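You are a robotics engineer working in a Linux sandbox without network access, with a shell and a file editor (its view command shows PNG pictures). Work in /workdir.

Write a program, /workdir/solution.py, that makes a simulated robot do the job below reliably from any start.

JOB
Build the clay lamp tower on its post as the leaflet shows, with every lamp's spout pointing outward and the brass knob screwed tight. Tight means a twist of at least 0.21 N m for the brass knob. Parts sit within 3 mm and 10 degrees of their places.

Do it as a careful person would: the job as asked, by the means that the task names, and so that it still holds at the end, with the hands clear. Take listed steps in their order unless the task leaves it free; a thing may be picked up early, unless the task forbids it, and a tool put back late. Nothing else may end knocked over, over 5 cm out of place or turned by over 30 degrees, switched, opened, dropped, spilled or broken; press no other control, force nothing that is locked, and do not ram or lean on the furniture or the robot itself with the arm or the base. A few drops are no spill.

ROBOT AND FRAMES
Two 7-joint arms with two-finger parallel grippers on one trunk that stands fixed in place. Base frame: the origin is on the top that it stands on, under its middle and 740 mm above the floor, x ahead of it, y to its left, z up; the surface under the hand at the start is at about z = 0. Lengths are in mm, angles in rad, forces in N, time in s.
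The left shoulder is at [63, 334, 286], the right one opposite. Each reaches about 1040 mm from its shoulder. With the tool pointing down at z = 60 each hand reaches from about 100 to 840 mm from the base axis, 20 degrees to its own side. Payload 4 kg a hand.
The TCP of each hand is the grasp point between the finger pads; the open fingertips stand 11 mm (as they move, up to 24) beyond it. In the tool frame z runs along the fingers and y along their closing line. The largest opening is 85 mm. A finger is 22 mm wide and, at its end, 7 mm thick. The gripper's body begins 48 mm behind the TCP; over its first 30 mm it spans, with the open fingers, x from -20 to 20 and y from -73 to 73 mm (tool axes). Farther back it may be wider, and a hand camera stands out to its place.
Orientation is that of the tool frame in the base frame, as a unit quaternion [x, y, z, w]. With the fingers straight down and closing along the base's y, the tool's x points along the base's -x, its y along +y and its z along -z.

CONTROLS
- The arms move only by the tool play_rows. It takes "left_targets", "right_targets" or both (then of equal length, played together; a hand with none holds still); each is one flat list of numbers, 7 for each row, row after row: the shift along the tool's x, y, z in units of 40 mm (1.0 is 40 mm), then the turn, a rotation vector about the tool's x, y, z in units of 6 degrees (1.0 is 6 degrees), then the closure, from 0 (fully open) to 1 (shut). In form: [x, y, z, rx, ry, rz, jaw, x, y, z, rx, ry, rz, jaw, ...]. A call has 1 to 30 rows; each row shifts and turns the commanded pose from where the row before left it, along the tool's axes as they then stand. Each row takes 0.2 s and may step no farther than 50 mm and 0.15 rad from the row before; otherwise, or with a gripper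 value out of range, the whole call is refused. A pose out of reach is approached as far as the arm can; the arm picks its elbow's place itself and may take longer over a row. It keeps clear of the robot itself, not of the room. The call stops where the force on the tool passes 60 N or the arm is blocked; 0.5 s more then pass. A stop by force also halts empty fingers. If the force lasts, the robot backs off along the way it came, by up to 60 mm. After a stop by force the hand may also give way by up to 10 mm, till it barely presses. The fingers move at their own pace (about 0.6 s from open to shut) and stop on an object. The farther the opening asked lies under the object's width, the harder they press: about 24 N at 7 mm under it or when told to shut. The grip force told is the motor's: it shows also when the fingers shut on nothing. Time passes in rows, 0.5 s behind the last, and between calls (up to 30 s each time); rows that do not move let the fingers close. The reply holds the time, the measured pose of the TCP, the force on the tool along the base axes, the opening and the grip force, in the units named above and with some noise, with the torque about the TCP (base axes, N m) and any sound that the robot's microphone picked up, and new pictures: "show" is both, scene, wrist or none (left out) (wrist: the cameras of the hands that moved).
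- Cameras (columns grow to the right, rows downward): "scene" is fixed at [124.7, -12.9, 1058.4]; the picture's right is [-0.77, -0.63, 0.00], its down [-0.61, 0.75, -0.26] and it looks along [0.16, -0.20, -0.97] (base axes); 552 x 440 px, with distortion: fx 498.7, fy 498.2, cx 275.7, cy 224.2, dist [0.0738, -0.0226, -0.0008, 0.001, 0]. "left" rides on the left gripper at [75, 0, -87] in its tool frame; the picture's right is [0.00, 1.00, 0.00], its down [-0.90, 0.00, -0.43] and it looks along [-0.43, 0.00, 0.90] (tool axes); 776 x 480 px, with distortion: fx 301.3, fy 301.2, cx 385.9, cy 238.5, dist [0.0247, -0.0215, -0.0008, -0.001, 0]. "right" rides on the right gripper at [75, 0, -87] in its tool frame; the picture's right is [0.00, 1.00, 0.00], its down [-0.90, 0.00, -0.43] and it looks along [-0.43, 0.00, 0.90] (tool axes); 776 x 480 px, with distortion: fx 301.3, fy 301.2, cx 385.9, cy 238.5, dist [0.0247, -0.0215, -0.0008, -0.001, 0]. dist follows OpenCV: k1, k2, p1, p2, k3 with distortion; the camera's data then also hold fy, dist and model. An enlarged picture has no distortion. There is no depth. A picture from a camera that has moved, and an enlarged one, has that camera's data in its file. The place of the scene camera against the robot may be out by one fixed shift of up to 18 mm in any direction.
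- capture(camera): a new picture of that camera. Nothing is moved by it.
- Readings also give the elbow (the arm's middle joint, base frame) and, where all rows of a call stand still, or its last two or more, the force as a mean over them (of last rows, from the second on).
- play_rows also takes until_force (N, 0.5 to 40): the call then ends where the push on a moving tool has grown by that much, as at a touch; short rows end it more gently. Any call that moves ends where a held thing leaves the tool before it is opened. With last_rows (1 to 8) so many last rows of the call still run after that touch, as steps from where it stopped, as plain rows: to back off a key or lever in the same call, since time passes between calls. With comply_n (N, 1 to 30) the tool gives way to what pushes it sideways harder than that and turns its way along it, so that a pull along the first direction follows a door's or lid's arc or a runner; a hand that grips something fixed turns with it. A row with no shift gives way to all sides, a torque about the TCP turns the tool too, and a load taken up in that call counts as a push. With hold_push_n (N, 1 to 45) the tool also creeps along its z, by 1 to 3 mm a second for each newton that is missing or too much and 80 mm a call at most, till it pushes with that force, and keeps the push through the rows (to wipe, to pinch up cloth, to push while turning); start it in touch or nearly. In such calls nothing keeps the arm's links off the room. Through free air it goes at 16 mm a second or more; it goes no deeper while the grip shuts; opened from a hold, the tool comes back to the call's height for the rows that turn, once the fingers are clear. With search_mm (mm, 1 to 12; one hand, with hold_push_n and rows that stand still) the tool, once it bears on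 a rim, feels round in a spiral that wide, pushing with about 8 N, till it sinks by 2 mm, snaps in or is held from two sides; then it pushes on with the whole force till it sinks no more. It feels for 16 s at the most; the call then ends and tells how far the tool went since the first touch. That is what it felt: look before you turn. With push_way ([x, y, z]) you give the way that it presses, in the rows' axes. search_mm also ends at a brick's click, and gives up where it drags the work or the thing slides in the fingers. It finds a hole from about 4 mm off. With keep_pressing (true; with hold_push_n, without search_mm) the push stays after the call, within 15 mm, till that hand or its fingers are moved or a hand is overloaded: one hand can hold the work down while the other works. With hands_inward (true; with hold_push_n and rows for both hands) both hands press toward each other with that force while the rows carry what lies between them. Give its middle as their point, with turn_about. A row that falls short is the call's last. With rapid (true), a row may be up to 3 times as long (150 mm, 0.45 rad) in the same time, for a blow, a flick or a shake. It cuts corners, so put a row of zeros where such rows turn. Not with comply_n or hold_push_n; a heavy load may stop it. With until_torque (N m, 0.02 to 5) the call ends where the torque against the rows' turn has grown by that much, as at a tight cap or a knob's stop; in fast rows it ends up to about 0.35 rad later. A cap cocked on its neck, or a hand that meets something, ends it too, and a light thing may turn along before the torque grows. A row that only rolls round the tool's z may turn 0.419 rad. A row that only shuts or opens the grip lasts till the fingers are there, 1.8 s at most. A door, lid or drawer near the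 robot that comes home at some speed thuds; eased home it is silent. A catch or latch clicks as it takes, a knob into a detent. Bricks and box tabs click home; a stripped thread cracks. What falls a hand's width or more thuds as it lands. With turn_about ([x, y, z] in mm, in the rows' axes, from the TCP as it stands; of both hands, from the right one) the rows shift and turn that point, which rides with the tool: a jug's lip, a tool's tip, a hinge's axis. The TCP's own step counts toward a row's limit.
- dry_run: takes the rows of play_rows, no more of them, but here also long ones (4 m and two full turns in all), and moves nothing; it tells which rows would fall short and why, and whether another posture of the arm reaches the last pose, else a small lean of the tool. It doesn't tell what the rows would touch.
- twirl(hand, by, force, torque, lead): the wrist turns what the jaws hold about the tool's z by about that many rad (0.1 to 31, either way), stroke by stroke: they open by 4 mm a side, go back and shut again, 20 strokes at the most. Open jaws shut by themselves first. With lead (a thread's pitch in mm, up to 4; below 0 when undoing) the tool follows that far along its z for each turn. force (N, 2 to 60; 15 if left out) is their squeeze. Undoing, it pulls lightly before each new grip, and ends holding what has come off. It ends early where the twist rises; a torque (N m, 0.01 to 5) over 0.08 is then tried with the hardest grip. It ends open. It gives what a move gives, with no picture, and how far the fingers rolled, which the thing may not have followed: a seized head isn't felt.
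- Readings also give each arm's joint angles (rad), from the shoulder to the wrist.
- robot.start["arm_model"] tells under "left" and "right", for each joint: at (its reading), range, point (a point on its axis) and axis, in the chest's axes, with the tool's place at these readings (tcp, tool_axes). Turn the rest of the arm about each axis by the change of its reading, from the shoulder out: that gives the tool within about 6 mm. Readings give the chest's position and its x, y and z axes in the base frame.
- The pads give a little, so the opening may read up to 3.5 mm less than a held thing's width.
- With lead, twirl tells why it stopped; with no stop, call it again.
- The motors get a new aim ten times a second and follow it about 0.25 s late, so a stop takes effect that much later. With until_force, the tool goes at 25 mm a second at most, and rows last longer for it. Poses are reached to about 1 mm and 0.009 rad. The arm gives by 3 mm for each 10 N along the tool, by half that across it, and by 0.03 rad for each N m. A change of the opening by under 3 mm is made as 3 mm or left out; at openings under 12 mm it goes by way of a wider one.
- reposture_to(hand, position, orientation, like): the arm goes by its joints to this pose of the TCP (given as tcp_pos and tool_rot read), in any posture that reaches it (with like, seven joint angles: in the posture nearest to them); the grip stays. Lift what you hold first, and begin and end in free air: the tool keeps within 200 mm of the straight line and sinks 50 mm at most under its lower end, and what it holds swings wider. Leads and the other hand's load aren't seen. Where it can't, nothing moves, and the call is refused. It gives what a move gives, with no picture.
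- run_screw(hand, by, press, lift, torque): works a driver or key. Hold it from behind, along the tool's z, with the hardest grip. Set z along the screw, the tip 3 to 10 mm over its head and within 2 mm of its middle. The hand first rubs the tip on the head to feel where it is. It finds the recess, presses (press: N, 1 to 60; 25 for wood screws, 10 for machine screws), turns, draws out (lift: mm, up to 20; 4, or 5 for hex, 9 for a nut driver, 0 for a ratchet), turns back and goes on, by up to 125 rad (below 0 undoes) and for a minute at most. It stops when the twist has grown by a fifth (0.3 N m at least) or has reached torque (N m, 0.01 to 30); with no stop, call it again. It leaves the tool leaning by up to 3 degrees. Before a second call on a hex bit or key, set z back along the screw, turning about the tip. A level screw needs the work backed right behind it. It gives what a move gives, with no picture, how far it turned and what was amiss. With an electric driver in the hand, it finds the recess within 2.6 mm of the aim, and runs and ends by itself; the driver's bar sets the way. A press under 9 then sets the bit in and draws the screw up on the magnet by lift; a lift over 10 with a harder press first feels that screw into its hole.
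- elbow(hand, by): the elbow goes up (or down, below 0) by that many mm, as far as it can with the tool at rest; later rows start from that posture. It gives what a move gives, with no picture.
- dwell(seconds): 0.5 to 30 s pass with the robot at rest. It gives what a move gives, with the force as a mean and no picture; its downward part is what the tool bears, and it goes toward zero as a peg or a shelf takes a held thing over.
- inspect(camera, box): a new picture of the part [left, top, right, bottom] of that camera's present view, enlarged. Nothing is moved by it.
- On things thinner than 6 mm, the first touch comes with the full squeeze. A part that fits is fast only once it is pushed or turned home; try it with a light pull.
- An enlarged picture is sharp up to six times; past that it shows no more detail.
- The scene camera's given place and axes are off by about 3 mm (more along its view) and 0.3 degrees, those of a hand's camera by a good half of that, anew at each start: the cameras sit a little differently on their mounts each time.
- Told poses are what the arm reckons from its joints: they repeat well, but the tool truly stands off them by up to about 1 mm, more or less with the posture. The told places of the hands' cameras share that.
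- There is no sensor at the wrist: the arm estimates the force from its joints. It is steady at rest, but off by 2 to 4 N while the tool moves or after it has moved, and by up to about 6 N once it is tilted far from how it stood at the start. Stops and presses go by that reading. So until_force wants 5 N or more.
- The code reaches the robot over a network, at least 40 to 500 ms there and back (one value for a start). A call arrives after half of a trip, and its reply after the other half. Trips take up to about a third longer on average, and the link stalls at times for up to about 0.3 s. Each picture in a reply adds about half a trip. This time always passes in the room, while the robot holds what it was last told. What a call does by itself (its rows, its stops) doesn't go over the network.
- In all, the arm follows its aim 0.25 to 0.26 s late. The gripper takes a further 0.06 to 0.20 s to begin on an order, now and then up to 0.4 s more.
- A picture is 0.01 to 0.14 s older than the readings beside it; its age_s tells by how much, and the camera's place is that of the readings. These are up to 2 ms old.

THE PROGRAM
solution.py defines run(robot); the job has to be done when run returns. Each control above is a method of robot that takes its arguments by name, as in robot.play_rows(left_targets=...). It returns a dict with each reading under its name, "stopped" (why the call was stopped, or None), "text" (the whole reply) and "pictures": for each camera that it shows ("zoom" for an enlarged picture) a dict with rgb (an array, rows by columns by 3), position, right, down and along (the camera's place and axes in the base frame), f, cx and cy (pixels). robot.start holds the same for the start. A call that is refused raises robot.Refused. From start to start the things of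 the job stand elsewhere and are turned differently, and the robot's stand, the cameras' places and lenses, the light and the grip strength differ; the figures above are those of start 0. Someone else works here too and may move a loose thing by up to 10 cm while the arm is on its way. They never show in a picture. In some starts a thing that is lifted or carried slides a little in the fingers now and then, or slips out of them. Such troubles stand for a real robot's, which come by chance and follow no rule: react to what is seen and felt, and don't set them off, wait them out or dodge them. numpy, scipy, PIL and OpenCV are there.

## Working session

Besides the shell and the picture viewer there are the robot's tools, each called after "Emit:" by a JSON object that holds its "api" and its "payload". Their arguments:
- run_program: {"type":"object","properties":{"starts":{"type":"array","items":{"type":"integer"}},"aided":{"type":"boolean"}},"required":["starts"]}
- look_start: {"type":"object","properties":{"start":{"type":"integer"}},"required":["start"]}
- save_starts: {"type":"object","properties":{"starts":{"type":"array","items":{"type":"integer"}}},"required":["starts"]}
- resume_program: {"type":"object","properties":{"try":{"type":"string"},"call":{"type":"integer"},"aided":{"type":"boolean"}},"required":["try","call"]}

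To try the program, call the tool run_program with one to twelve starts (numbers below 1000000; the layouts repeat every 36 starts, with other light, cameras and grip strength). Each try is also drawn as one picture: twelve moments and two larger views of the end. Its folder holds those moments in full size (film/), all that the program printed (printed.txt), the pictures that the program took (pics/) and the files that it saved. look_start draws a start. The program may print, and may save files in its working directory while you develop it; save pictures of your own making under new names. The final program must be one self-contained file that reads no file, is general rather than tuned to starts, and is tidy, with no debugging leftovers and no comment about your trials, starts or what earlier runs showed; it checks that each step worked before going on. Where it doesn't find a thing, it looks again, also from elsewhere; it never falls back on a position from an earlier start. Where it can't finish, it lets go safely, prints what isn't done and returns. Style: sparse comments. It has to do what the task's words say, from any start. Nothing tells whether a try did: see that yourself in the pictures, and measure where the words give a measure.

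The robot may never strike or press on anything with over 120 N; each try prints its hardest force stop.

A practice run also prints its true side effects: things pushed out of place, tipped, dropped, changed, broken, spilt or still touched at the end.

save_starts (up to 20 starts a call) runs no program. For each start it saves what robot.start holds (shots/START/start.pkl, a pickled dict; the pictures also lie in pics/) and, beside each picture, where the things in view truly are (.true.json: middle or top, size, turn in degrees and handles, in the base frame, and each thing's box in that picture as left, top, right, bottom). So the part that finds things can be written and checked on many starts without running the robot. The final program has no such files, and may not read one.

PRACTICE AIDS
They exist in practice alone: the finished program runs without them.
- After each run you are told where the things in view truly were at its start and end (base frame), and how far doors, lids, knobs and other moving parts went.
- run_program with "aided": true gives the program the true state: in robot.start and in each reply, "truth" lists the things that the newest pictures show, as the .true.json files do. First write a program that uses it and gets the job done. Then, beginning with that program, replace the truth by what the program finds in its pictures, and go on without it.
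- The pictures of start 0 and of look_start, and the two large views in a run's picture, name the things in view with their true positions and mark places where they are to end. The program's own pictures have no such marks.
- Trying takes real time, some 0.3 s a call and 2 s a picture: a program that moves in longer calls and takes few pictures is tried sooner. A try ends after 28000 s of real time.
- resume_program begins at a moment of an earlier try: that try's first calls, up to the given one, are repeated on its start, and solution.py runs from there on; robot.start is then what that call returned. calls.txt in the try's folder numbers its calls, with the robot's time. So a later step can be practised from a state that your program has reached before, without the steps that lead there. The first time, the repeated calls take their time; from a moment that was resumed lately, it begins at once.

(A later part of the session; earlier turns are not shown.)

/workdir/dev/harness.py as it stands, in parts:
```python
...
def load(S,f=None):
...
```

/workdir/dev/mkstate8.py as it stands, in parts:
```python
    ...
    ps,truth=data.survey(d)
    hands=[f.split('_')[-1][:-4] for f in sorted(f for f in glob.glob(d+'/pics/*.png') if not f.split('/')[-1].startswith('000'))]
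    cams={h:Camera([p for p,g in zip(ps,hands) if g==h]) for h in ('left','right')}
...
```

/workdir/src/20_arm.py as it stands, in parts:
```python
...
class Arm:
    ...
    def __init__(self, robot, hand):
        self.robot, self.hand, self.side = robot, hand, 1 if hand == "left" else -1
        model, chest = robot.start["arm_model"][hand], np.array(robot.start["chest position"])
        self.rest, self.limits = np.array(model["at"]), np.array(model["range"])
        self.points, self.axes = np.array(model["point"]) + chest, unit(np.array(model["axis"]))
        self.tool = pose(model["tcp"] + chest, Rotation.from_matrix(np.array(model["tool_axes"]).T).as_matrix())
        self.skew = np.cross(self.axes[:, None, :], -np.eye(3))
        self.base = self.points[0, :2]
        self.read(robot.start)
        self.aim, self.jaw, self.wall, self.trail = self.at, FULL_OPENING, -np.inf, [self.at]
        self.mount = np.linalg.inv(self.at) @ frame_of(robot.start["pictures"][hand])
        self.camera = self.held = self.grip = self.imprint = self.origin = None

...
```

Emit:
{"api": "run_program", "payload": {"starts": [180,183,185,188,191,195,197,200,202,204,208,211]}}

```text
start 180: the program ran to its end; ended at 1513 s after 919 calls; force stops 0; side effects: none; picture: runs/042_start180/film.png
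truly, at the start (base frame, mm): lamp tower foot middle [398.0, -190.0, 97.0], turned -90.0 degrees; short bead middle [454.0, -75.0, 26.0], turned -5.0 degrees; wide tier middle [433.0, 95.0, 28.0], turned -45.0 degrees; red oil lamp middle [232.0, -76.0, 13.0], turned -97.0 degrees; red oil lamp middle [284.0, 41.0, 25.0], turned -110.0 degrees; red oil lamp middle [288.0, 120.0, 25.0], turned -60.0 degrees; red oil lamp middle [379.0, -44.0, 25.0], turned -100.0 degrees; tall bead middle [561.0, -485.0, 20.0], turned -93.0 degrees; narrow tier middle [433.0, -475.0, 28.0], turned -90.0 degrees; yellow oil lamp middle [234.0, -374.0, 15.0], turned -50.0 degrees; yellow oil lamp middle [379.0, -323.0, 25.0], turned 70.0 degrees; yellow oil lamp middle [469.0, -315.0, 25.0], turned -26.0 degrees; yellow oil lamp middle [273.0, -528.0, 25.0], turned -112.0 degrees; brass knob middle [367.0, -565.0, 27.0], turned 115.0 degrees; leaflet middle [675.0, -164.0, 133.0], turned -90.0 degrees; narrow tier board middle [388.0, -440.0, 6.0], turned -90.0 degrees
truly, at the end (base frame, mm): lamp tower foot middle [398.0, -189.0, 97.0], turned -90.0 degrees; short bead middle [399.0, -189.0, 54.0], turned -35.0 degrees; wide tier middle [398.0, -189.0, 84.0], turned -90.0 degrees; red oil lamp middle [397.0, -270.0, 81.0], turned 1.0 degrees; red oil lamp middle [399.0, -109.0, 81.0], turned -180.0 degrees; red oil lamp middle [318.0, -188.0, 81.0], turned -90.0 degrees; red oil lamp middle [478.0, -190.0, 81.0], turned 89.0 degrees; tall bead middle [398.0, -190.0, 123.0], turned -17.0 degrees; narrow tier middle [398.0, -189.0, 162.0], turned -90.0 degrees; yellow oil lamp middle [442.0, -232.0, 159.0], turned 45.0 degrees; yellow oil lamp middle [442.0, -145.0, 159.0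], turned 139.0 degrees; yellow oil lamp middle [356.0, -232.0, 159.0], turned -45.0 degrees; yellow oil lamp middle [355.0, -145.0, 159.0], turned -135.0 degrees; brass knob middle [398.0, -189.0, 199.0], turned -133.0 degrees; cloth middle [376.0, 402.0, 26.0], its own corners [[372.0, 403.0, 1.0], [333.0, 495.0, 10.0], [325.0, 353.0, 16.0], [320.0, 299.0, 1.0]], 20% lying open; narrow tier board middle [388.0, -440.0, 6.0], turned -90.0 degrees
Trouble: the red lamp has been moved

start 183: the program ran to its end; ended at 1176 s after 788 calls; force stops 0; side effects: none; picture: runs/042_start183/film.png
truly, at the start (base frame, mm): lamp tower foot middle [386.0, -172.0, 97.0], turned -91.0 degrees; short bead middle [480.0, -43.0, 26.0], turned -91.0 degrees; wide tier middle [427.0, 98.0, 28.0], turned -46.0 degrees; red oil lamp middle [282.0, -37.0, 25.0], turned -76.0 degrees; red oil lamp middle [278.0, 46.0, 25.0], turned -111.0 degrees; red oil lamp middle [282.0, 124.0, 25.0], turned -61.0 degrees; red oil lamp middle [371.0, -41.0, 25.0], turned -101.0 degrees; tall bead middle [508.0, -357.0, 35.0], turned -87.0 degrees; narrow tier middle [433.0, -475.0, 28.0], turned -90.0 degrees; yellow oil lamp middle [290.0, -310.0, 25.0], turned 11.0 degrees; yellow oil lamp middle [269.0, -405.0, 25.0], turned -69.0 degrees; yellow oil lamp middle [288.0, -504.0, 25.0], turned -60.0 degrees; yellow oil lamp middle [377.0, -313.0, 25.0], turned 124.0 degrees; brass knob middle [343.0, -555.0, 33.0], turned 90.0 degrees; wide tier board middle [382.0, 63.0, 6.0], turned -91.0 degrees; narrow tier board middle [388.0, -440.0, 6.0], turned -90.0 degrees
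truly, at the end (base frame, mm): lamp tower foot middle [386.0, -171.0, 97.0], turned -91.0 degrees; short bead middle [386.0, -170.0, 54.0], turned -61.0 degrees; wide tier middle [385.0, -171.0, 84.0], turned 0.0 degrees; red oil lamp middle [385.0, -92.0, 81.0], turned 180.0 degrees; red oil lamp middle [466.0, -171.0, 81.0], turned 91.0 degrees; red oil lamp middle [305.0, -171.0, 81.0], turned -91.0 degrees; red oil lamp middle [385.0, -252.0, 81.0], turned 0.0 degrees; tall bead middle [385.0, -171.0, 123.0], turned -11.0 degrees; narrow tier middle [385.0, -171.0, 162.0], turned 0.0 degrees; yellow oil lamp middle [429.0, -214.0, 159.0], turned 47.0 degrees; yellow oil lamp middle [342.0, -214.0, 159.0], turned -46.0 degrees; yellow oil lamp middle [428.0, -128.0, 159.0], turned 133.0 degrees; yellow oil lamp middle [342.0, -127.0, 159.0], turned -136.0 degrees; brass knob middle [386.0, -171.0, 199.0], turned 163.0 degrees; cloth middle [376.0, 402.0, 26.0], its own corners [[373.0, 403.0, 1.0], [333.0, 495.0, 10.0], [325.0, 352.0, 16.0], [321.0, 299.0, 1.0]], 20% lying open; narrow tier board middle [388.0, -440.0, 6.0], turned -90.0 degrees
Trouble: the tall bead slipped from the fingers

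start 185: the program ran to its end; ended at 1229 s after 891 calls; force stops 0; side effects: none; picture: runs/042_start185/film.png
truly, at the start (base frame, mm): lamp tower foot middle [324.0, 197.0, 97.0], turned -177.0 degrees; short bead middle [388.0, 355.0, 26.0], turned -90.0 degrees; wide tier middle [333.0, 495.0, 28.0], turned -45.0 degrees; red oil lamp middle [189.0, 359.0, 25.0], turned -75.0 degrees; red oil lamp middle [184.0, 441.0, 25.0], turned -110.0 degrees; red oil lamp middle [148.0, 569.0, 25.0], turned -121.0 degrees; red oil lamp middle [279.0, 356.0, 25.0], turned -100.0 degrees; tall bead middle [199.0, -19.0, 35.0], turned 99.0 degrees; narrow tier middle [406.0, -117.0, 28.0], turned -89.0 degrees; yellow oil lamp middle [211.0, 62.0, 25.0], turned 0.0 degrees; yellow oil lamp middle [396.0, -9.0, 25.0], turned -106.0 degrees; yellow oil lamp middle [180.0, -111.0, 25.0], turned 165.0 degrees; yellow oil lamp middle [283.0, -101.0, 25.0], turned 141.0 degrees; brass knob middle [140.0, -198.0, 15.0], turned -92.0 degrees; wide tier board middle [288.0, 460.0, 6.0], turned -90.0 degrees; leaflet middle [558.0, 210.0, 133.0], turned -90.0 degrees
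truly, at the end (base frame, mm): lamp tower foot middle [324.0, 198.0, 97.0], turned -177.0 degrees; short bead middle [324.0, 199.0, 54.0], turned -120.0 degrees; wide tier middle [324.0, 199.0, 84.0], turned -87.0 degrees; red oil lamp middle [329.0, 119.0, 81.0], turned 2.0 degrees; red oil lamp middle [320.0, 279.0, 81.0], turned -175.0 degrees; red oil lamp middle [404.0, 204.0, 81.0], turned 94.0 degrees; red oil lamp middle [244.0, 194.0, 81.0], turned -87.0 degrees; tall bead middle [324.0, 199.0, 123.0], turned 159.0 degrees; narrow tier middle [325.0, 199.0, 162.0], turned -86.0 degrees; yellow oil lamp middle [279.0, 240.0, 159.0], turned -131.0 degrees; yellow oil lamp middle [366.0, 245.0, 159.0], turned 139.0 degrees; yellow oil lamp middle [285.0, 154.0, 159.0], turned -41.0 degrees; yellow oil lamp middle [371.0, 159.0, 159.0], turned 49.0 degrees; brass knob middle [324.0, 198.0, 199.0], turned -55.0 degrees; cloth middle [276.0, 802.0, 26.0], its own corners [[273.0, 803.0, 1.0], [233.0, 895.0, 10.0], [225.0, 752.0, 16.0], [221.0, 699.0, 1.0]], 20% lying open; wide tier board middle [288.0, 460.0, 6.0], turned -90.0 degrees
Trouble: the brass knob is not where it was

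start 188: the program ran to its end; ended at 1519 s after 868 calls; force stops 0; side effects: none; picture: runs/042_start188/film.png
truly, at the start (base frame, mm): lamp tower foot middle [215.0, 15.0, 97.0], turned -83.0 degrees; short bead middle [360.0, 89.0, 20.0], turned -176.0 degrees; wide tier middle [402.0, 354.0, 28.0], turned -170.0 degrees; red oil lamp middle [151.0, 163.0, 25.0], turned 169.0 degrees; red oil lamp middle [184.0, 241.0, 25.0], turned -110.0 degrees; red oil lamp middle [136.0, 325.0, 17.0], turned -161.0 degrees; red oil lamp middle [279.0, 156.0, 25.0], turned -100.0 degrees; tall bead middle [369.0, -119.0, 35.0], turned 138.0 degrees; narrow tier middle [400.0, -322.0, 28.0], turned -84.0 degrees; yellow oil lamp middle [153.0, -120.0, 25.0], turned -140.0 degrees; yellow oil lamp middle [150.0, -210.0, 25.0], turned 145.0 degrees; yellow oil lamp middle [188.0, -304.0, 25.0], turned -60.0 degrees; yellow oil lamp middle [279.0, -134.0, 25.0], turned -100.0 degrees; brass knob middle [171.0, -403.0, 15.0], turned -143.0 degrees; leaflet middle [560.0, -16.0, 133.0], turned -95.0 degrees; narrow tier board middle [288.0, -240.0, 6.0], turned -90.0 degrees
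truly, at the end (base frame, mm): lamp tower foot middle [215.0, 15.0, 97.0], turned -83.0 degrees; short bead middle [216.0, 16.0, 54.0], turned 31.0 degrees; wide tier middle [215.0, 15.0, 84.0], turned 97.0 degrees; red oil lamp middle [295.0, 25.0, 81.0], turned 96.0 degrees; red oil lamp middle [206.0, 95.0, 81.0], turned -173.0 degrees; red oil lamp middle [137.0, 6.0, 81.0], turned -83.0 degrees; red oil lamp middle [225.0, -64.0, 81.0], turned 6.0 degrees; tall bead middle [215.0, 16.0, 123.0], turned 168.0 degrees; narrow tier middle [215.0, 15.0, 162.0], turned 6.0 degrees; yellow oil lamp middle [168.0, 54.0, 159.0], turned -130.0 degrees; yellow oil lamp middle [253.0, 62.0, 159.0], turned 142.0 degrees; yellow oil lamp middle [176.0, -32.0, 159.0], turned -38.0 degrees; yellow oil lamp middle [263.0, -23.0, 159.0], turned 51.0 degrees; brass knob middle [215.0, 15.0, 199.0], turned 129.0 degrees; cloth middle [276.0, 602.0, 26.0], its own corners [[273.0, 603.0, 1.0], [233.0, 695.0, 10.0], [225.0, 552.0, 16.0], [221.0, 499.0, 1.0]], 20% lying open; leaflet middle [30.0, -744.0, 513.0], turned -180.0 degrees

start 191: the program ran to its end; ended at 1110 s after 827 calls; force stops 0; side effects: none; picture: runs/042_start191/film.png
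truly, at the start (base frame, mm): lamp tower foot middle [401.0, -190.0, 97.0], turned -96.0 degrees; short bead middle [459.0, -26.0, 26.0], turned -86.0 degrees; wide tier middle [396.0, 111.0, 28.0], turned -41.0 degrees; red oil lamp middle [261.0, -34.0, 25.0], turned -71.0 degrees; red oil lamp middle [251.0, 48.0, 25.0], turned -106.0 degrees; red oil lamp middle [249.0, 127.0, 25.0], turned -56.0 degrees; red oil lamp middle [351.0, -32.0, 25.0], turned -96.0 degrees; tall bead middle [503.0, -327.0, 35.0], turned -163.0 degrees; narrow tier middle [398.0, -443.0, 28.0], turned 99.0 degrees; yellow oil lamp middle [253.0, -315.0, 25.0], turned 7.0 degrees; yellow oil lamp middle [276.0, -418.0, 25.0], turned -112.0 degrees; yellow oil lamp middle [276.0, -503.0, 25.0], turned -62.0 degrees; yellow oil lamp middle [408.0, -319.0, 25.0], turned 104.0 degrees; brass knob middle [429.0, -576.0, 27.0], turned -83.0 degrees; wide tier board middle [353.0, 73.0, 6.0], turned -86.0 degrees; narrow tier board middle [379.0, -442.0, 6.0], turned -92.0 degrees
truly, at the end (base frame, mm): lamp tower foot middle [401.0, -190.0, 97.0], turned -96.0 degrees; short bead middle [401.0, -191.0, 54.0], turned -56.0 degrees; wide tier middle [401.0, -191.0, 84.0], turned -6.0 degrees; red oil lamp middle [393.0, -270.0, 81.0], turned -5.0 degrees; red oil lamp middle [322.0, -182.0, 81.0], turned -96.0 degrees; red oil lamp middle [410.0, -111.0, 81.0], turned 174.0 degrees; red oil lamp middle [481.0, -200.0, 81.0], turned 83.0 degrees; tall bead middle [401.0, -191.0, 123.0], turned -133.0 degrees; narrow tier middle [401.0, -190.0, 162.0], turned 175.0 degrees; yellow oil lamp middle [447.0, -150.0, 159.0], turned 129.0 degrees; yellow oil lamp middle [355.0, -229.0,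 159.0], turned -50.0 degrees; yellow oil lamp middle [440.0, -237.0, 159.0], turned 40.0 degrees; yellow oil lamp middle [361.0, -144.0, 159.0], turned -141.0 degrees; brass knob middle [401.0, -190.0, 199.0], turned -99.0 degrees; cloth middle [376.0, 402.0, 26.0], its own corners [[373.0, 403.0, 1.0], [333.0, 495.0, 10.0], [325.0, 352.0, 16.0], [321.0, 299.0, 1.0]], 20% lying open; narrow tier board middle [379.0, -442.0, 6.0], turned -92.0 degrees
Trouble: the red lamp has been moved

start 195: the program ran to its end; ended at 1156 s after 984 calls; force stops 0; side effects: none; picture: runs/042_start195/film.png
truly, at the start (base frame, mm): lamp tower foot middle [247.0, 112.0, 97.0], turned -175.0 degrees; short bead middle [419.0, 160.0, 14.0], turned -31.0 degrees; wide tier middle [333.0, 395.0, 28.0], turned -45.0 degrees; red oil lamp middle [189.0, 259.0, 25.0], turned -75.0 degrees; red oil lamp middle [184.0, 341.0, 25.0], turned -110.0 degrees; red oil lamp middle [187.0, 420.0, 25.0], turned -60.0 degrees; red oil lamp middle [279.0, 256.0, 25.0], turned -100.0 degrees; tall bead middle [362.0, -7.0, 35.0], turned -85.0 degrees; narrow tier middle [385.0, -207.0, 28.0], turned -164.0 degrees; yellow oil lamp middle [170.0, -32.0, 25.0], turned -31.0 degrees; yellow oil lamp middle [184.0, -117.0, 25.0], turned -110.0 degrees; yellow oil lamp middle [154.0, -202.0, 25.0], turned -36.0 degrees; yellow oil lamp middle [282.0, -53.0, 25.0], turned 82.0 degrees; brass knob middle [154.0, -274.0, 27.0], turned -96.0 degrees; narrow tier board middle [288.0, -139.0, 6.0], turned -90.0 degrees; leaflet middle [576.0, 150.0, 133.0], turned -92.0 degrees
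truly, at the end (base frame, mm): lamp tower foot middle [247.0, 112.0, 97.0], turned -175.0 degrees; short bead middle [246.0, 113.0, 54.0], turned -1.0 degrees; wide tier middle [246.0, 112.0, 84.0], turned -83.0 degrees; red oil lamp middle [256.0, 33.0, 82.0], turned 6.0 degrees; red oil lamp middle [237.0, 191.0, 82.0], turned -173.0 degrees; red oil lamp middle [325.0, 122.0, 82.0], turned 97.0 degrees; red oil lamp middle [167.0, 103.0, 82.0], turned -82.0 degrees; tall bead middle [246.0, 113.0, 123.0], turned -55.0 degrees; narrow tier middle [246.0, 113.0, 162.0], turned -84.0 degrees; yellow oil lamp middle [208.0, 66.0, 160.0], turned -38.0 degrees; yellow oil lamp middle [198.0, 151.0, 160.0], turned -129.0 degrees; yellow oil lamp middle [293.0, 74.0, 160.0], turned 52.0 degrees; yellow oil lamp middle [285.0, 160.0, 160.0], turned 143.0 degrees; brass knob middle [94.0, -264.0, 11.0], turned 161.0 degrees; cloth middle [276.0, 702.0, 26.0], its own corners [[272.0, 703.0, 1.0], [232.0, 795.0, 10.0], [225.0, 653.0, 16.0], [220.0, 599.0, 1.0]], 20% lying open; wide tier board middle [288.0, 360.0, 6.0], turned -90.0 degrees
Trouble: there is no way to take the brass knob where it lay
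Trouble: the right arm did not get where it was sent
Trouble: the right arm did not get where it was sent
Trouble: there is no way to take the brass knob where it lay
Trouble: the right arm did not get where it was sent
Trouble: the right arm did not get where it was sent
Trouble: the right arm did not get where it was sent
Not finished, as the right arm did not get where it was sent. Still to do: brass knob, tightening the knob.

start 197: the program ran to its end; ended at 983 s after 700 calls; force stops 0; side effects: none; picture: runs/042_start197/film.png
truly, at the start (base frame, mm): lamp tower foot middle [425.0, -193.0, 97.0], turned -91.0 degrees; short bead middle [453.0, -68.0, 26.0], turned -93.0 degrees; wide tier middle [425.0, 102.0, 28.0], turned -40.0 degrees; red oil lamp middle [293.0, -45.0, 25.0], turned -70.0 degrees; red oil lamp middle [281.0, 37.0, 25.0], turned -105.0 degrees; red oil lamp middle [243.0, 133.0, 25.0], turned 179.0 degrees; red oil lamp middle [383.0, -41.0, 25.0], turned -95.0 degrees; tall bead middle [505.0, -371.0, 35.0], turned -109.0 degrees; narrow tier middle [462.0, -530.0, 28.0], turned -65.0 degrees; yellow oil lamp middle [288.0, -341.0, 25.0], turned -77.0 degrees; yellow oil lamp middle [280.0, -419.0, 25.0], turned -112.0 degrees; yellow oil lamp middle [280.0, -504.0, 25.0], turned -62.0 degrees; yellow oil lamp middle [426.0, -372.0, 25.0], turned 46.0 degrees; brass knob middle [333.0, -557.0, 33.0], turned 88.0 degrees; leaflet middle [670.0, -187.0, 133.0], turned -91.0 degrees; narrow tier board middle [383.0, -444.0, 6.0], turned -92.0 degrees
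truly, at the end (base frame, mm): lamp tower foot middle [425.0, -193.0, 97.0], turned -91.0 degrees; short bead middle [425.0, -193.0, 54.0], turned -93.0 degrees; wide tier middle [425.0, -193.0, 84.0], turned -93.0 degrees; red oil lamp middle [421.0, -273.0, 81.0], turned -1.0 degrees; red oil lamp middle [346.0, -189.0, 81.0], turned -93.0 degrees; red oil lamp middle [428.0, -113.0, 81.0], turned 177.0 degrees; red oil lamp middle [506.0, -197.0, 81.0], turned 88.0 degrees; tall bead middle [425.0, -194.0, 123.0], turned -79.0 degrees; narrow tier middle [425.0, -193.0, 162.0], turned -3.0 degrees; yellow oil lamp middle [380.0, -234.0, 159.0], turned -49.0 degrees; yellow oil lamp middle [384.0, -148.0, 159.0], turned -138.0 degrees; yellow oil lamp middle [470.0, -153.0, 159.0], turned 132.0 degrees; yellow oil lamp middle [466.0, -239.0, 159.0], turned 42.0 degrees; brass knob middle [425.0, -193.0, 199.0], turned 155.0 degrees; cloth middle [376.0, 402.0, 26.0], its own corners [[372.0, 403.0, 1.0], [333.0, 495.0, 10.0], [325.0, 353.0, 16.0], [320.0, 299.0, 1.0]], 20% lying open; narrow tier board middle [383.0, -444.0, 6.0], turned -92.0 degrees

start 200: the program ran to its end; ended at 1215 s after 778 calls; force stops 0; side effects: none; picture: runs/042_start200/film.png
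truly, at the start (base frame, mm): lamp tower foot middle [398.0, -190.0, 97.0], turned -90.0 degrees; short bead middle [488.0, -45.0, 26.0], turned -90.0 degrees; wide tier middle [433.0, 95.0, 28.0], turned -45.0 degrees; red oil lamp middle [251.0, -71.0, 25.0], turned -167.0 degrees; red oil lamp middle [284.0, 41.0, 25.0], turned -110.0 degrees; red oil lamp middle [225.0, 115.0, 13.0], turned -85.0 degrees; red oil lamp middle [379.0, -44.0, 25.0], turned -100.0 degrees; tall bead middle [500.0, -305.0, 35.0], turned -34.0 degrees; narrow tier middle [433.0, -475.0, 28.0], turned -90.0 degrees; yellow oil lamp middle [310.0, -313.0, 25.0], turned 91.0 degrees; yellow oil lamp middle [271.0, -439.0, 25.0], turned -93.0 degrees; yellow oil lamp middle [238.0, -515.0, 19.0], turned 66.0 degrees; yellow oil lamp middle [403.0, -342.0, 25.0], turned 142.0 degrees; brass knob middle [435.0, -599.0, 11.0], turned -70.0 degrees; leaflet middle [671.0, -145.0, 133.0], turned -87.0 degrees; narrow tier board middle [388.0, -440.0, 6.0], turned -90.0 degrees
truly, at the end (base frame, mm): lamp tower foot middle [398.0, -190.0, 97.0], turned -90.0 degrees; short bead middle [398.0, -189.0, 54.0], turned -91.0 degrees; wide tier middle [399.0, -189.0, 84.0], turned -90.0 degrees; red oil lamp middle [479.0, -189.0, 81.0], turned 90.0 degrees; red oil lamp middle [319.0, -189.0, 81.0], turned -90.0 degrees; red oil lamp middle [399.0, -109.0, 81.0], turned -180.0 degrees; red oil lamp middle [399.0, -269.0, 81.0], turned 0.0 degrees; tall bead middle [398.0, -189.0, 123.0], turned -6.0 degrees; narrow tier middle [398.0, -189.0, 162.0], turned -90.0 degrees; yellow oil lamp middle [442.0, -145.0, 159.0], turned 136.0 degrees; yellow oil lamp middle [356.0, -232.0, 159.0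], turned -45.0 degrees; yellow oil lamp middle [356.0, -146.0, 159.0], turned -135.0 degrees; yellow oil lamp middle [442.0, -231.0, 159.0], turned 46.0 degrees; brass knob middle [398.0, -190.0, 199.0], turned -39.0 degrees; cloth middle [376.0, 402.0, 26.0], its own corners [[372.0, 403.0, 1.0], [333.0, 495.0, 10.0], [325.0, 353.0, 16.0], [320.0, 299.0, 1.0]], 20% lying open; narrow tier board middle [388.0, -440.0, 6.0], turned -90.0 degrees

start 202: the program ran to its end; ended at 1249 s after 859 calls; force stops 0; side effects: none; picture: runs/042_start202/film.png
truly, at the start (base frame, mm): lamp tower foot middle [398.0, 110.0, 97.0], turned -90.0 degrees; short bead middle [518.0, 205.0, 19.0], turned -129.0 degrees; wide tier middle [441.0, 462.0, 28.0], turned -90.0 degrees; red oil lamp middle [300.0, 252.0, 25.0], turned -169.0 degrees; red oil lamp middle [284.0, 341.0, 25.0], turned -110.0 degrees; red oil lamp middle [235.0, 473.0, 16.0], turned -172.0 degrees; red oil lamp middle [415.0, 265.0, 25.0], turned -140.0 degrees; tall bead middle [374.0, -196.0, 35.0], turned -26.0 degrees; narrow tier middle [500.0, -199.0, 28.0], turned -168.0 degrees; yellow oil lamp middle [255.0, -13.0, 25.0], turned 49.0 degrees; yellow oil lamp middle [284.0, -119.0, 25.0], turned -110.0 degrees; yellow oil lamp middle [470.0, -29.0, 25.0], turned -57.0 degrees; yellow oil lamp middle [379.0, -34.0, 25.0], turned -100.0 degrees; brass knob middle [388.0, -265.0, 27.0], turned 113.0 degrees; narrow tier board middle [388.0, -140.0, 6.0], turned -90.0 degrees; wide tier board middle [388.0, 360.0, 6.0], turned -90.0 degrees
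truly, at the end (base frame, mm): lamp tower foot middle [398.0, 110.0, 97.0], turned -90.0 degrees; short bead middle [398.0, 111.0, 54.0], turned -151.0 degrees; wide tier middle [398.0, 110.0, 84.0], turned -91.0 degrees; red oil lamp middle [396.0, 30.0, 81.0], turned -1.0 degrees; red oil lamp middle [399.0, 190.0, 81.0], turned 178.0 degrees; red oil lamp middle [477.0, 109.0, 81.0], turned 90.0 degrees; red oil lamp middle [318.0, 112.0, 81.0], turned -91.0 degrees; tall bead middle [397.0, 111.0, 123.0], turned 64.0 degrees; narrow tier middle [398.0, 110.0, 162.0], turned -90.0 degrees; yellow oil lamp middle [355.0, 68.0, 159.0], turned -47.0 degrees; yellow oil lamp middle [354.0, 154.0, 159.0], turned -134.0 degrees; yellow oil lamp middle [441.0, 67.0, 159.0], turned 46.0 degrees; yellow oil lamp middle [441.0, 154.0, 159.0], turned 135.0 degrees; brass knob middle [398.0, 110.0, 199.0], turned -101.0 degrees; cloth middle [376.0, 702.0, 26.0], its own corners [[372.0, 703.0, 1.0], [332.0, 795.0, 10.0], [325.0, 653.0, 16.0], [320.0, 599.0, 1.0]], 20% lying open; narrow tier board middle [388.0, -140.0, 6.0], turned -90.0 degrees
Trouble: the yellow lamp has been moved

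start 204: the program ran to its end; ended at 1240 s after 914 calls; force stops 0; side effects: none; picture: runs/042_start204/film.png
truly, at the start (base frame, mm): lamp tower foot middle [232.0, 210.0, 97.0], turned 162.0 degrees; short bead middle [393.0, 258.0, 14.0], turned 56.0 degrees; wide tier middle [330.0, 500.0, 28.0], turned -46.0 degrees; red oil lamp middle [185.0, 366.0, 25.0], turned -76.0 degrees; red oil lamp middle [181.0, 448.0, 25.0], turned -111.0 degrees; red oil lamp middle [185.0, 527.0, 25.0], turned -61.0 degrees; red oil lamp middle [275.0, 361.0, 25.0], turned -101.0 degrees; tall bead middle [416.0, 34.0, 35.0], turned -85.0 degrees; narrow tier middle [303.0, -59.0, 28.0], turned -4.0 degrees; yellow oil lamp middle [246.0, 59.0, 25.0], turned 37.0 degrees; yellow oil lamp middle [181.0, -25.0, 25.0], turned -111.0 degrees; yellow oil lamp middle [183.0, -111.0, 25.0], turned -61.0 degrees; yellow oil lamp middle [455.0, -53.0, 12.0], turned 98.0 degrees; brass knob middle [170.0, -181.0, 27.0], turned -61.0 degrees; narrow tier board middle [284.0, -48.0, 6.0], turned -91.0 degrees; leaflet middle [573.0, 213.0, 133.0], turned -87.0 degrees
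truly, at the end (base frame, mm): lamp tower foot middle [232.0, 210.0, 97.0], turned 161.0 degrees; short bead middle [233.0, 211.0, 54.0], turned -4.0 degrees; wide tier middle [232.0, 210.0, 84.0], turned -110.0 degrees; red oil lamp middle [206.0, 135.0, 81.0], turned -19.0 degrees; red oil lamp middle [307.0, 183.0, 81.0], turned 71.0 degrees; red oil lamp middle [259.0, 285.0, 81.0], turned 161.0 degrees; red oil lamp middle [157.0, 237.0, 81.0], turned -111.0 degrees; tall bead middle [232.0, 209.0, 123.0], turned -175.0 degrees; narrow tier middle [232.0, 210.0, 162.0], turned -18.0 degrees; yellow oil lamp middle [204.0, 265.0, 159.0], turned -155.0 degrees; yellow oil lamp middle [259.0, 156.0, 159.0], turned 27.0 degrees; yellow oil lamp middle [177.0, 183.0, 159.0], turned -62.0 degrees; yellow oil lamp middle [285.0, 238.0, 159.0], turned 117.0 degrees; brass knob middle [232.0, 210.0, 199.0], turned 175.0 degrees; cloth middle [276.0, 802.0, 26.0], its own corners [[272.0, 803.0, 1.0], [232.0, 895.0, 10.0], [225.0, 753.0, 16.0], [220.0, 699.0, 1.0]], 20% lying open; narrow tier board middle [284.0, -48.0, 6.0], turned -91.0 degrees

start 208: the program ran to its end; ended at 1172 s after 868 calls; force stops 0; side effects: none; picture: runs/042_start208/film.png
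truly, at the start (base frame, mm): lamp tower foot middle [266.0, 212.0, 97.0], turned -101.0 degrees; short bead middle [388.0, 355.0, 26.0], turned -90.0 degrees; wide tier middle [333.0, 495.0, 28.0], turned -45.0 degrees; red oil lamp middle [189.0, 359.0, 25.0], turned -75.0 degrees; red oil lamp middle [184.0, 441.0, 25.0], turned -110.0 degrees; red oil lamp middle [137.0, 551.0, 18.0], turned 135.0 degrees; red oil lamp middle [279.0, 356.0, 25.0], turned -100.0 degrees; tall bead middle [421.0, 71.0, 35.0], turned -109.0 degrees; narrow tier middle [388.0, -92.0, 28.0], turned -81.0 degrees; yellow oil lamp middle [189.0, 59.0, 25.0], turned -75.0 degrees; yellow oil lamp middle [157.0, -18.0, 25.0], turned 170.0 degrees; yellow oil lamp middle [188.0, -104.0, 25.0], turned -60.0 degrees; yellow oil lamp middle [278.0, 36.0, 25.0], turned -131.0 degrees; narrow tier board middle [288.0, -40.0, 6.0], turned -90.0 degrees; leaflet middle [575.0, 233.0, 133.0], turned -91.0 degrees; wide tier board middle [288.0, 460.0, 6.0], turned -90.0 degrees
truly, at the end (base frame, mm): lamp tower foot middle [266.0, 212.0, 97.0], turned -101.0 degrees; short bead middle [267.0, 212.0, 54.0], turned -121.0 degrees; wide tier middle [267.0, 211.0, 84.0], turned -101.0 degrees; red oil lamp middle [251.0, 132.0, 81.0], turned -12.0 degrees; red oil lamp middle [346.0, 196.0, 81.0], turned 79.0 degrees; red oil lamp middle [283.0, 289.0, 81.0], turned 168.0 degrees; red oil lamp middle [189.0, 226.0, 81.0], turned -100.0 degrees; tall bead middle [267.0, 212.0, 123.0], turned -80.0 degrees; narrow tier middle [267.0, 212.0, 162.0], turned -11.0 degrees; yellow oil lamp middle [301.0, 160.0, 159.0], turned 34.0 degrees; yellow oil lamp middle [216.0, 178.0, 159.0], turned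 -56.0 degrees; yellow oil lamp middle [234.0, 262.0, 159.0], turned -146.0 degrees; yellow oil lamp middle [317.0, 245.0, 159.0], turned 125.0 degrees; brass knob middle [266.0, 212.0, 199.0], turned -6.0 degrees; cloth middle [276.0, 802.0, 26.0], its own corners [[273.0, 803.0, 1.0], [233.0, 895.0, 10.0], [225.0, 752.0, 16.0], [221.0, 699.0, 1.0]], 20% lying open; narrow tier board middle [288.0, -40.0, 6.0], turned -90.0 degrees
Trouble: the yellow lamp has been moved

start 211: the program ran to its end; ended at 1084 s after 827 calls; force stops 0; side effects: none; picture: runs/042_start211/film.png
truly, at the start (base frame, mm): lamp tower foot middle [363.0, 114.0, 97.0], turned -88.0 degrees; short bead middle [488.0, 255.0, 26.0], turned -90.0 degrees; wide tier middle [433.0, 395.0, 28.0], turned -45.0 degrees; red oil lamp middle [289.0, 259.0, 25.0], turned -75.0 degrees; red oil lamp middle [237.0, 343.0, 19.0], turned 84.0 degrees; red oil lamp middle [235.0, 425.0, 14.0], turned 173.0 degrees; red oil lamp middle [379.0, 256.0, 25.0], turned -100.0 degrees; tall bead middle [503.0, -76.0, 35.0], turned 101.0 degrees; narrow tier middle [488.0, -218.0, 28.0], turned -55.0 degrees; yellow oil lamp middle [278.0, -30.0, 25.0], turned -78.0 degrees; yellow oil lamp middle [269.0, -107.0, 25.0], turned -113.0 degrees; yellow oil lamp middle [356.0, -160.0, 25.0], turned 118.0 degrees; yellow oil lamp middle [372.0, -44.0, 25.0], turned 163.0 degrees; brass knob middle [363.0, -254.0, 27.0], turned 176.0 degrees; wide tier board middle [388.0, 360.0, 6.0], turned -90.0 degrees; narrow tier board middle [372.0, -133.0, 6.0], turned -93.0 degrees
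truly, at the end (base frame, mm): lamp tower foot middle [363.0, 114.0, 97.0], turned -88.0 degrees; short bead middle [363.0, 115.0, 54.0], turned -150.0 degrees; wide tier middle [363.0, 114.0, 84.0], turned -88.0 degrees; red oil lamp middle [283.0, 111.0, 81.0], turned -88.0 degrees; red oil lamp middle [360.0, 193.0, 81.0], turned -180.0 degrees; red oil lamp middle [365.0, 34.0, 81.0], turned 3.0 degrees; red oil lamp middle [442.0, 116.0, 81.0], turned 92.0 degrees; tall bead middle [362.0, 114.0, 123.0], turned 101.0 degrees; narrow tier middle [363.0, 114.0, 162.0], turned 2.0 degrees; yellow oil lamp middle [407.0, 73.0, 159.0], turned 48.0 degrees; yellow oil lamp middle [322.0, 70.0, 159.0], turned -42.0 degrees; yellow oil lamp middle [318.0, 156.0, 159.0], turned -131.0 degrees; yellow oil lamp middle [404.0, 160.0, 159.0], turned 138.0 degrees; brass knob middle [363.0, 114.0, 199.0], turned 47.0 degrees; cloth middle [376.0, 702.0, 26.0], its own corners [[372.0, 703.0, 1.0], [332.0, 795.0, 10.0], [325.0, 653.0, 16.0], [320.0, 599.0, 1.0]], 20% lying open; narrow tier board middle [372.0, -133.0, 6.0], turned -93.0 degrees
Trouble: the brass knob slipped from the fingers
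```

```bash
cd /workdir; cmp solution.py final_042.py && echo same; grep -n "track" src/05_dev.py | head -3; python3 - <<'E'
import pickle
tr=pickle.load(open('/workdir/runs/038_start159/track.pkl','rb')) if True else None
print(type(tr), len(tr)); print(str(tr[0] if isinstance(tr,list) else list(tr.items())[:1])[:600])
E
ls runs/042_start195 runs/042_start195/film; grep -c . runs/042_start195/calls.txt; ls -d runs/*start15 runs/*start51 runs/*start87 runs/*start123 runs/*start159 2>/dev/null
```

```text
same
67:    with open("track.pkl", "ab") as f: pickle.dump(kw, f)
<class 'dict'> 8
[('n', 62)]
runs/042_start195:
calls.txt
film
film.png
pics
printed.txt
solution.py

runs/042_start195/film:
00_0s.png
01_36s.png
02_88s.png
03_130s.png
04_185s.png
05_263s.png
06_405s.png
07_558s.png
08_724s.png
09_846s.png
10_990s.png
11_1156s.png
984
runs/008_start15
runs/014_start15
runs/016_start15
runs/021_start51
runs/022_start51
runs/023_start51
runs/027_start51
runs/028_start51
runs/028_start87
runs/038_start159
runs/039_start159
runs/040_start159
runs/041_start159
```

View /workdir/runs/042_start195/film.png

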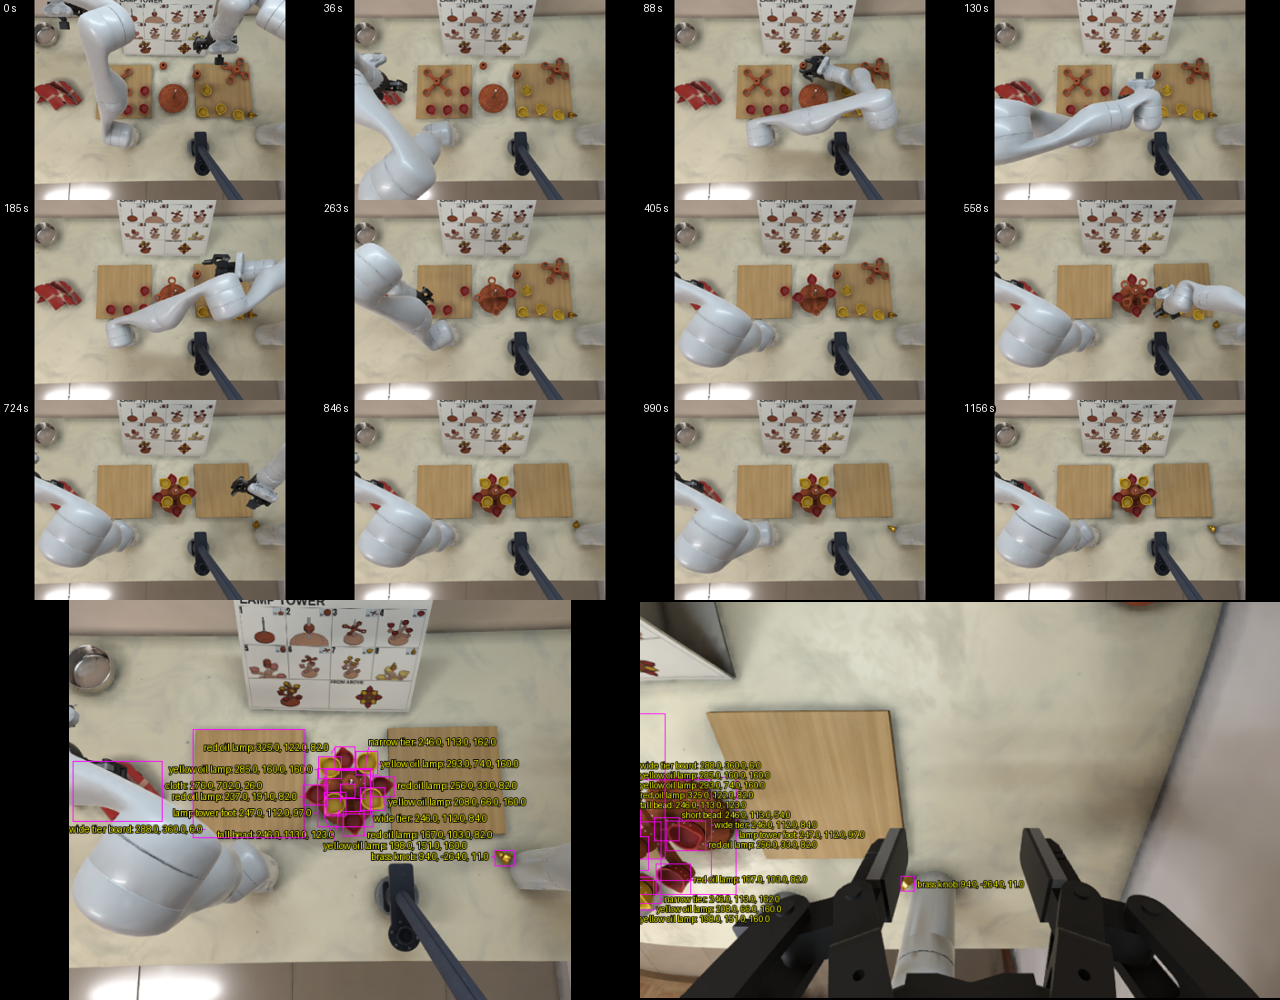

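```bash
cd /workdir && cat > /tmp/crop.py <<'E'
import glob,json,sys,cv2,numpy as np,os
d=sys.argv[1]; P=np.array([float(x) for x in sys.argv[2].split(',')]); lo,hi=int(sys.argv[3]),int(sys.argv[4])
out=[]
for f in sorted(glob.glob(d+'/pics/*.png')):
    n=int(os.path.basename(f).split('_')[0])
    if not lo<=n<=hi: continue
    p=json.load(open(f[:-3]+'json')); v=P-np.array(p['position']); z=v@p['along']
    if z<50: continue
    u,w=p['f']*(v@p['right'])/z+p['cx'],p['f']*(v@p['down'])/z+p['cy']
    im=cv2.imread(f)
    if 10<u<im.shape[1]-10 and 10<w<im.shape[0]-10:
        k=1.0*z/p['f']
        c=cv2.warpAffine(im,np.array([[k,0,70-k*u],[0,k,70-k*w]]),(140,140))
        cv2.putText(c,os.path.basename(f)[:-4],(2,12),0,0.42,(255,0,0),1); cv2.circle(c,(70,70),2,(0,255,0),-1); out.append(c)
while len(out)%9: out.append(np.zeros((140,140,3),'u1'))
cv2.imwrite('/tmp/crop.png',np.vstack([np.hstack(out[i:i+9]) for i in range(0,len(out),9)])); print(len(out))
E
python3 /tmp/crop.py runs/042_start195 154,-274,27 0 130; ls runs/042_start195/pics | grep png | wc -l; ls runs/042_start195/pics | head -4; awk '{print $4}' runs/042_start195/calls.txt | sort | uniq -c; grep -n "plan tall\|plan narrow\|DONE red\|DONE tall\|DONE narrow" runs/038_start159/log.txt
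```

```text
9
217
000_left.json
000_left.png
000_right.json
000_right.png
    104 capture
    251 dry_run
     14 dwell
     11 elbow
    110 inspect
    478 play_rows
     16 reposture_to
96:  367 DONE red lamp real 527 rss 538
113:  428 DONE red lamp real 608 rss 538
142:  545 DONE red lamp real 783 rss 573
159:  605 DONE red lamp real 875 rss 573
166:  615 plan tall bead right cost 2.0 direct tilt 0 lean 48 az 120 z 44 | world slant 48 toward 120
176:  668 DONE tall bead real 986 rss 573
183:  686 plan narrow tier right cost 0.8 direct tilt 0 lean 0 az 0 z 39 | world slant 0 toward 16
195:  730 DONE narrow tier real 1096 rss 573
```

View /tmp/crop.png

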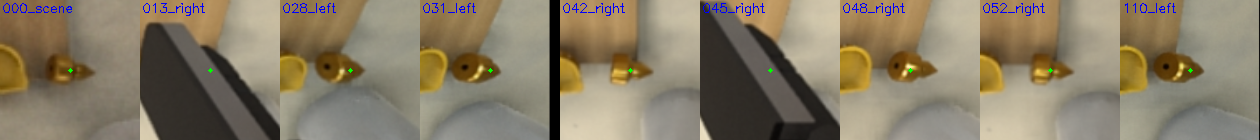

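```bash
cd /workdir && python3 /tmp/crop.py runs/042_start195 154,-274,27 111 640; awk '$1%40==0 && $1<760 {printf "%s:%s ", $1,$2}' runs/042_start195/calls.txt
```

```text
36
40:46.9 80:104.7 120:155.6 160:208.9 200:249.5 240:300.6 280:355.5 320:397.9 360:440.6 400:485.7 440:523.7 480:567.3 520:608.5 560:650.8 600:691.6 640:735.6 680:775.2 720:829.1 
```

View /tmp/crop.png

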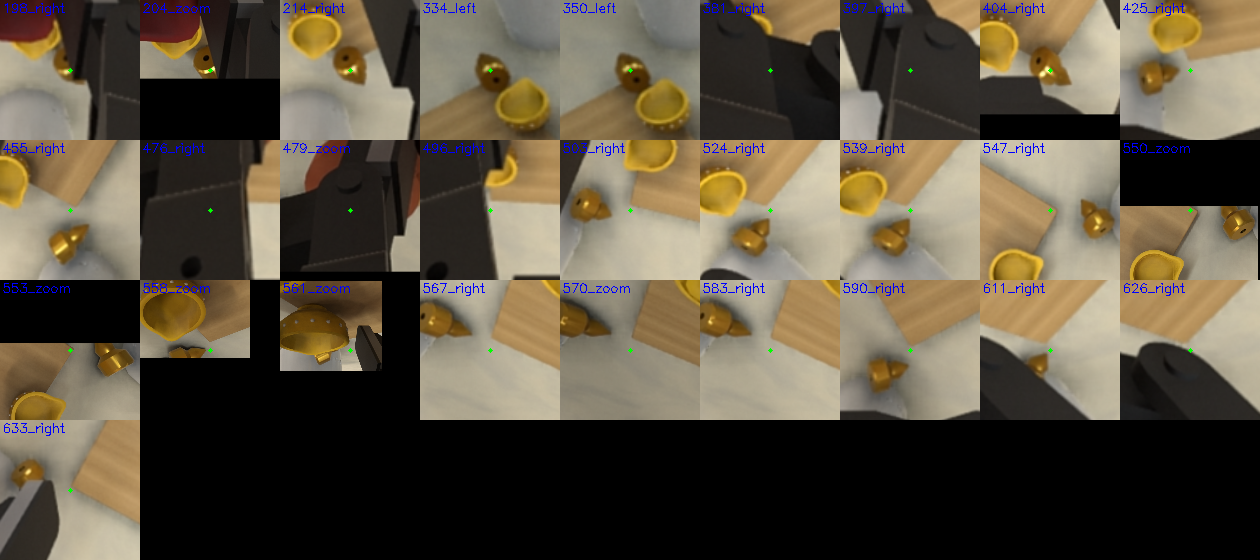

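```bash
cd /workdir && python3 /tmp/crop.py runs/038_start159 154,-274,27 200 620; awk '$1%30==0 && $1>200 && $1<620 {printf "%s:%s ", $1,$2}' runs/038_start159/calls.txt; echo; sed -n 400,426p runs/042_start195/calls.txt | tr '\n' ';'; for r in 021_start51 022_start51 023_start51 027_start51 028_start51 028_start87 016_start15; do echo $r; grep "knob" runs/$r/log.txt | grep -v cand | head -3 | cut -c1-140; done
```

```text
18
210:297.7 240:329.1 270:365.6 300:408.1 330:445.0 360:494.6 390:533.2 420:577.0 450:612.1 480:656.6 510:694.9 540:730.6 570:770.5 600:807.0 
400 485.7 s play_rows;401 487.3 s play_rows;402 488.9 s play_rows;403 489.0 s dry_run;404 490.2 s play_rows;405 491.8 s play_rows;406 491.9 s capture;407 492.1 s dry_run;408 493.1 s play_rows;409 493.1 s inspect;410 494.2 s play_rows;411 494.3 s inspect;412 494.7 s dry_run;413 497.3 s play_rows;414 497.4 s capture;415 497.6 s dry_run;416 498.6 s play_rows;417 498.6 s inspect;418 498.8 s dry_run;419 500.6 s play_rows;420 500.6 s inspect;421 502.5 s dry_run;422 503.5 s play_rows;423 505.7 s play_rows;424 507.4 s play_rows;425 507.5 s inspect;426 508.8 s play_rows;021_start51
   54    off: brass knob [ 153.3 -274.6   21.4] err [-0.7 -0.6 -5.6] tilt 95/90 dyaw 0.0
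  801    look brass knob [0. 0. 0.]
  803    look brass knob [ 100. -100.    0.]
022_start51
023_start51
027_start51
  878    look brass knob [0. 0. 0.]
  881    look brass knob [  50. -150.    0.]
  881    examine brass knob m0.51 n92 err [ 0.8  2.5 -0.9] tilt 90/90 dyaw 0.0 #88
028_start51
   55    off: brass knob [ 152.9 -274.2   21.4] err [-1.1 -0.2 -5.6] tilt 95/90 dyaw 0.0
  766    look brass knob [0. 0. 0.]
  768    look brass knob [150.   0.   0.]
028_start87
  967    look brass knob [0. 0. 0.]
  970    look brass knob [  0. 150.   0.]
  970    examine brass knob m0.32 n88 err [ 0.2 -0.5 -0.2] tilt 91/90 dyaw 0.0 #732
016_start15
  794    look brass knob [0. 0. 0.]
  796    look brass knob [  0. 150.   0.]
  796    examine brass knob m0.37 n81 err [-0.4 -0.7 -1. ] tilt 89/90 dyaw 0.0 #685
```

View /tmp/crop.png

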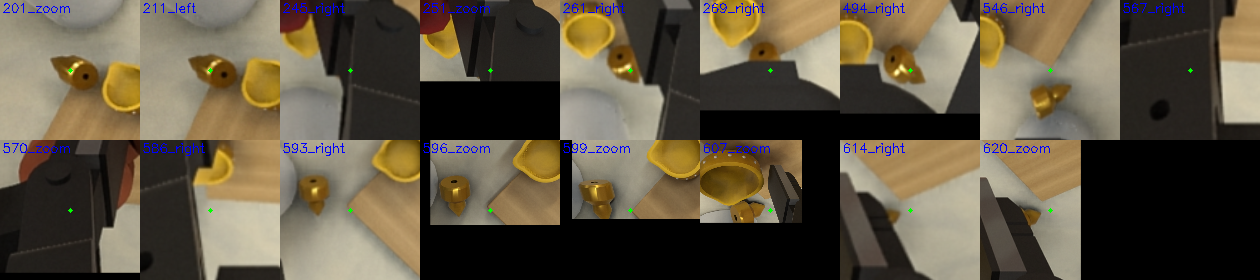

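```bash
cd /workdir && ls runs/042_start195/pics | grep png | awk -F_ '$1>=395 && $1<=440' | tr '\n' ' '; echo; sed -n 395,440p runs/042_start195/calls.txt | grep -v dry | tr '\n' ';'; echo; sed -n 176,196p runs/038_start159/log.txt | cut -c1-170; python3 - <<'E'
import json,glob,os,numpy as np
np.set_printoptions(precision=2,suppress=True)
for f in sorted(glob.glob('/workdir/runs/042_start195/pics/4[0-3]*.json')):
    p=json.load(open(f)); print(os.path.basename(f),np.round(p['position']),np.array(p['along']))
E
```

```text
397_right.png 400_zoom.png 404_right.png 407_zoom.png 410_zoom.png 416_zoom.png 419_zoom.png 425_right.png 428_zoom.png 431_zoom.png 434_zoom.png 
395 475.6 s play_rows;396 476.8 s play_rows;397 478.4 s play_rows;398 482.4 s play_rows;399 484.1 s play_rows;400 485.7 s play_rows;401 487.3 s play_rows;402 488.9 s play_rows;404 490.2 s play_rows;405 491.8 s play_rows;406 491.9 s capture;408 493.1 s play_rows;409 493.1 s inspect;410 494.2 s play_rows;411 494.3 s inspect;413 497.3 s play_rows;414 497.4 s capture;416 498.6 s play_rows;417 498.6 s inspect;419 500.6 s play_rows;420 500.6 s inspect;422 503.5 s play_rows;423 505.7 s play_rows;424 507.4 s play_rows;425 507.5 s inspect;426 508.8 s play_rows;427 511.2 s play_rows;428 511.2 s inspect;429 513.1 s play_rows;430 514.6 s play_rows;431 517.0 s play_rows;433 520.0 s play_rows;434 520.0 s capture;436 521.6 s play_rows;437 521.7 s inspect;439 523.6 s play_rows;440 523.7 s inspect;
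  668 DONE tall bead real 986 rss 573
  676    look wide tier [0. 0. 0.]
  676    tower d[-0.1 -0.4 -0.3] r-0.2 wide tier m0.36 n96 err [-0.3  0.7 -0.3] tilt 0/0 dyaw 0.2 #493
  677    post 5.0 clear 1.95 [ 0.2 -0.3] ('err', array([0.9, 0.5]), np.float64(0.0))
  683    look narrow tier [0. 0. 0.]
  686    look narrow tier [   0. -150.    0.]
  686    examine narrow tier m0.25 n237 err [-0.4  1.4 -0. ] tilt 0/0 dyaw -0.4 #504
  686 plan narrow tier right cost 0.8 direct tilt 0 lean 0 az 0 z 39 | world slant 0 toward 16
  693    confirm d[-0.1  0.5  0.1] r[-0. -0. -0.] narrow tier m0.30 n96 err [-0.4  0.8 -0.1] tilt 0/0 dyaw -0.4 #509
  697    confirm d[-0.1  0.9  0.1] r[-0.  0.  0.] narrow tier m0.30 n75 err [-0.2  0.5 -0.1] tilt 0/0 dyaw -0.4 #512
  699    gripped 36.8 19.8 [-0.   0.2  1. ] [-1.5 -0.7 -0.1]
  709    look wide tier [   0. -100.    0.]
  711    look wide tier [100.   0.   0.]
  711    tower d[-0.2 -0.1 -0.5] r-0.0 wide tier m0.52 n181 err [-0.5  0.6 -0.5] tilt 0/0 dyaw 0.2 #524
  714    follow 0.65 n900 d[-0.1  0.7 -0.2] r[ 0.4 -0.   0.2] err [-0.1  0.5  0.1] tilt 0/0 dyaw 0.5 #527
  717    over the mouth [ 0.2 -0.5 53.4] [-0.2  0.2  0. ] [-1.6  0.4 -0.7]
  723    lowered [ 0.2 -0.4 -0.1] [-0.1  0.  -0.1] [ 0.6 -3.   3.4] 36.8
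  730    look narrow tier [  0. -50.   0.]
  730    verify d[-0.5 -0.5 -0.7] r[ 0.1  0.2 -0.2] narrow tier m0.15 n89 err [ 0.1  0.1 -0.7] tilt 0/0 dyaw -0.2 #539
  730 DONE narrow tier real 1096 rss 573
  737    look yellow lamp [0. 0. 0.]
400_zoom.json [215. 162. 350.] [-0.24 -0.35 -0.91]
404_right.json [363.  -7. 368.] [-0.13 -0.07 -0.99]
407_zoom.json [363.  -6. 368.] [-0.13 -0.07 -0.99]
410_zoom.json [ 363. -157.  368.] [-0.13 -0.07 -0.99]
416_zoom.json [417.  46. 217.] [-0.31 -0.3  -0.9 ]
419_zoom.json [416.  46. 149.] [-0.3 -0.3 -0.9]
425_right.json [267. 184. 350.] [-0.11 -0.41 -0.91]
428_zoom.json [217. 184. 351.] [-0.11 -0.41 -0.91]
431_zoom.json [367. 134. 350.] [-0.11 -0.41 -0.91]
434_zoom.json [266. 185. 351.] [-0.11 -0.41 -0.91]
```

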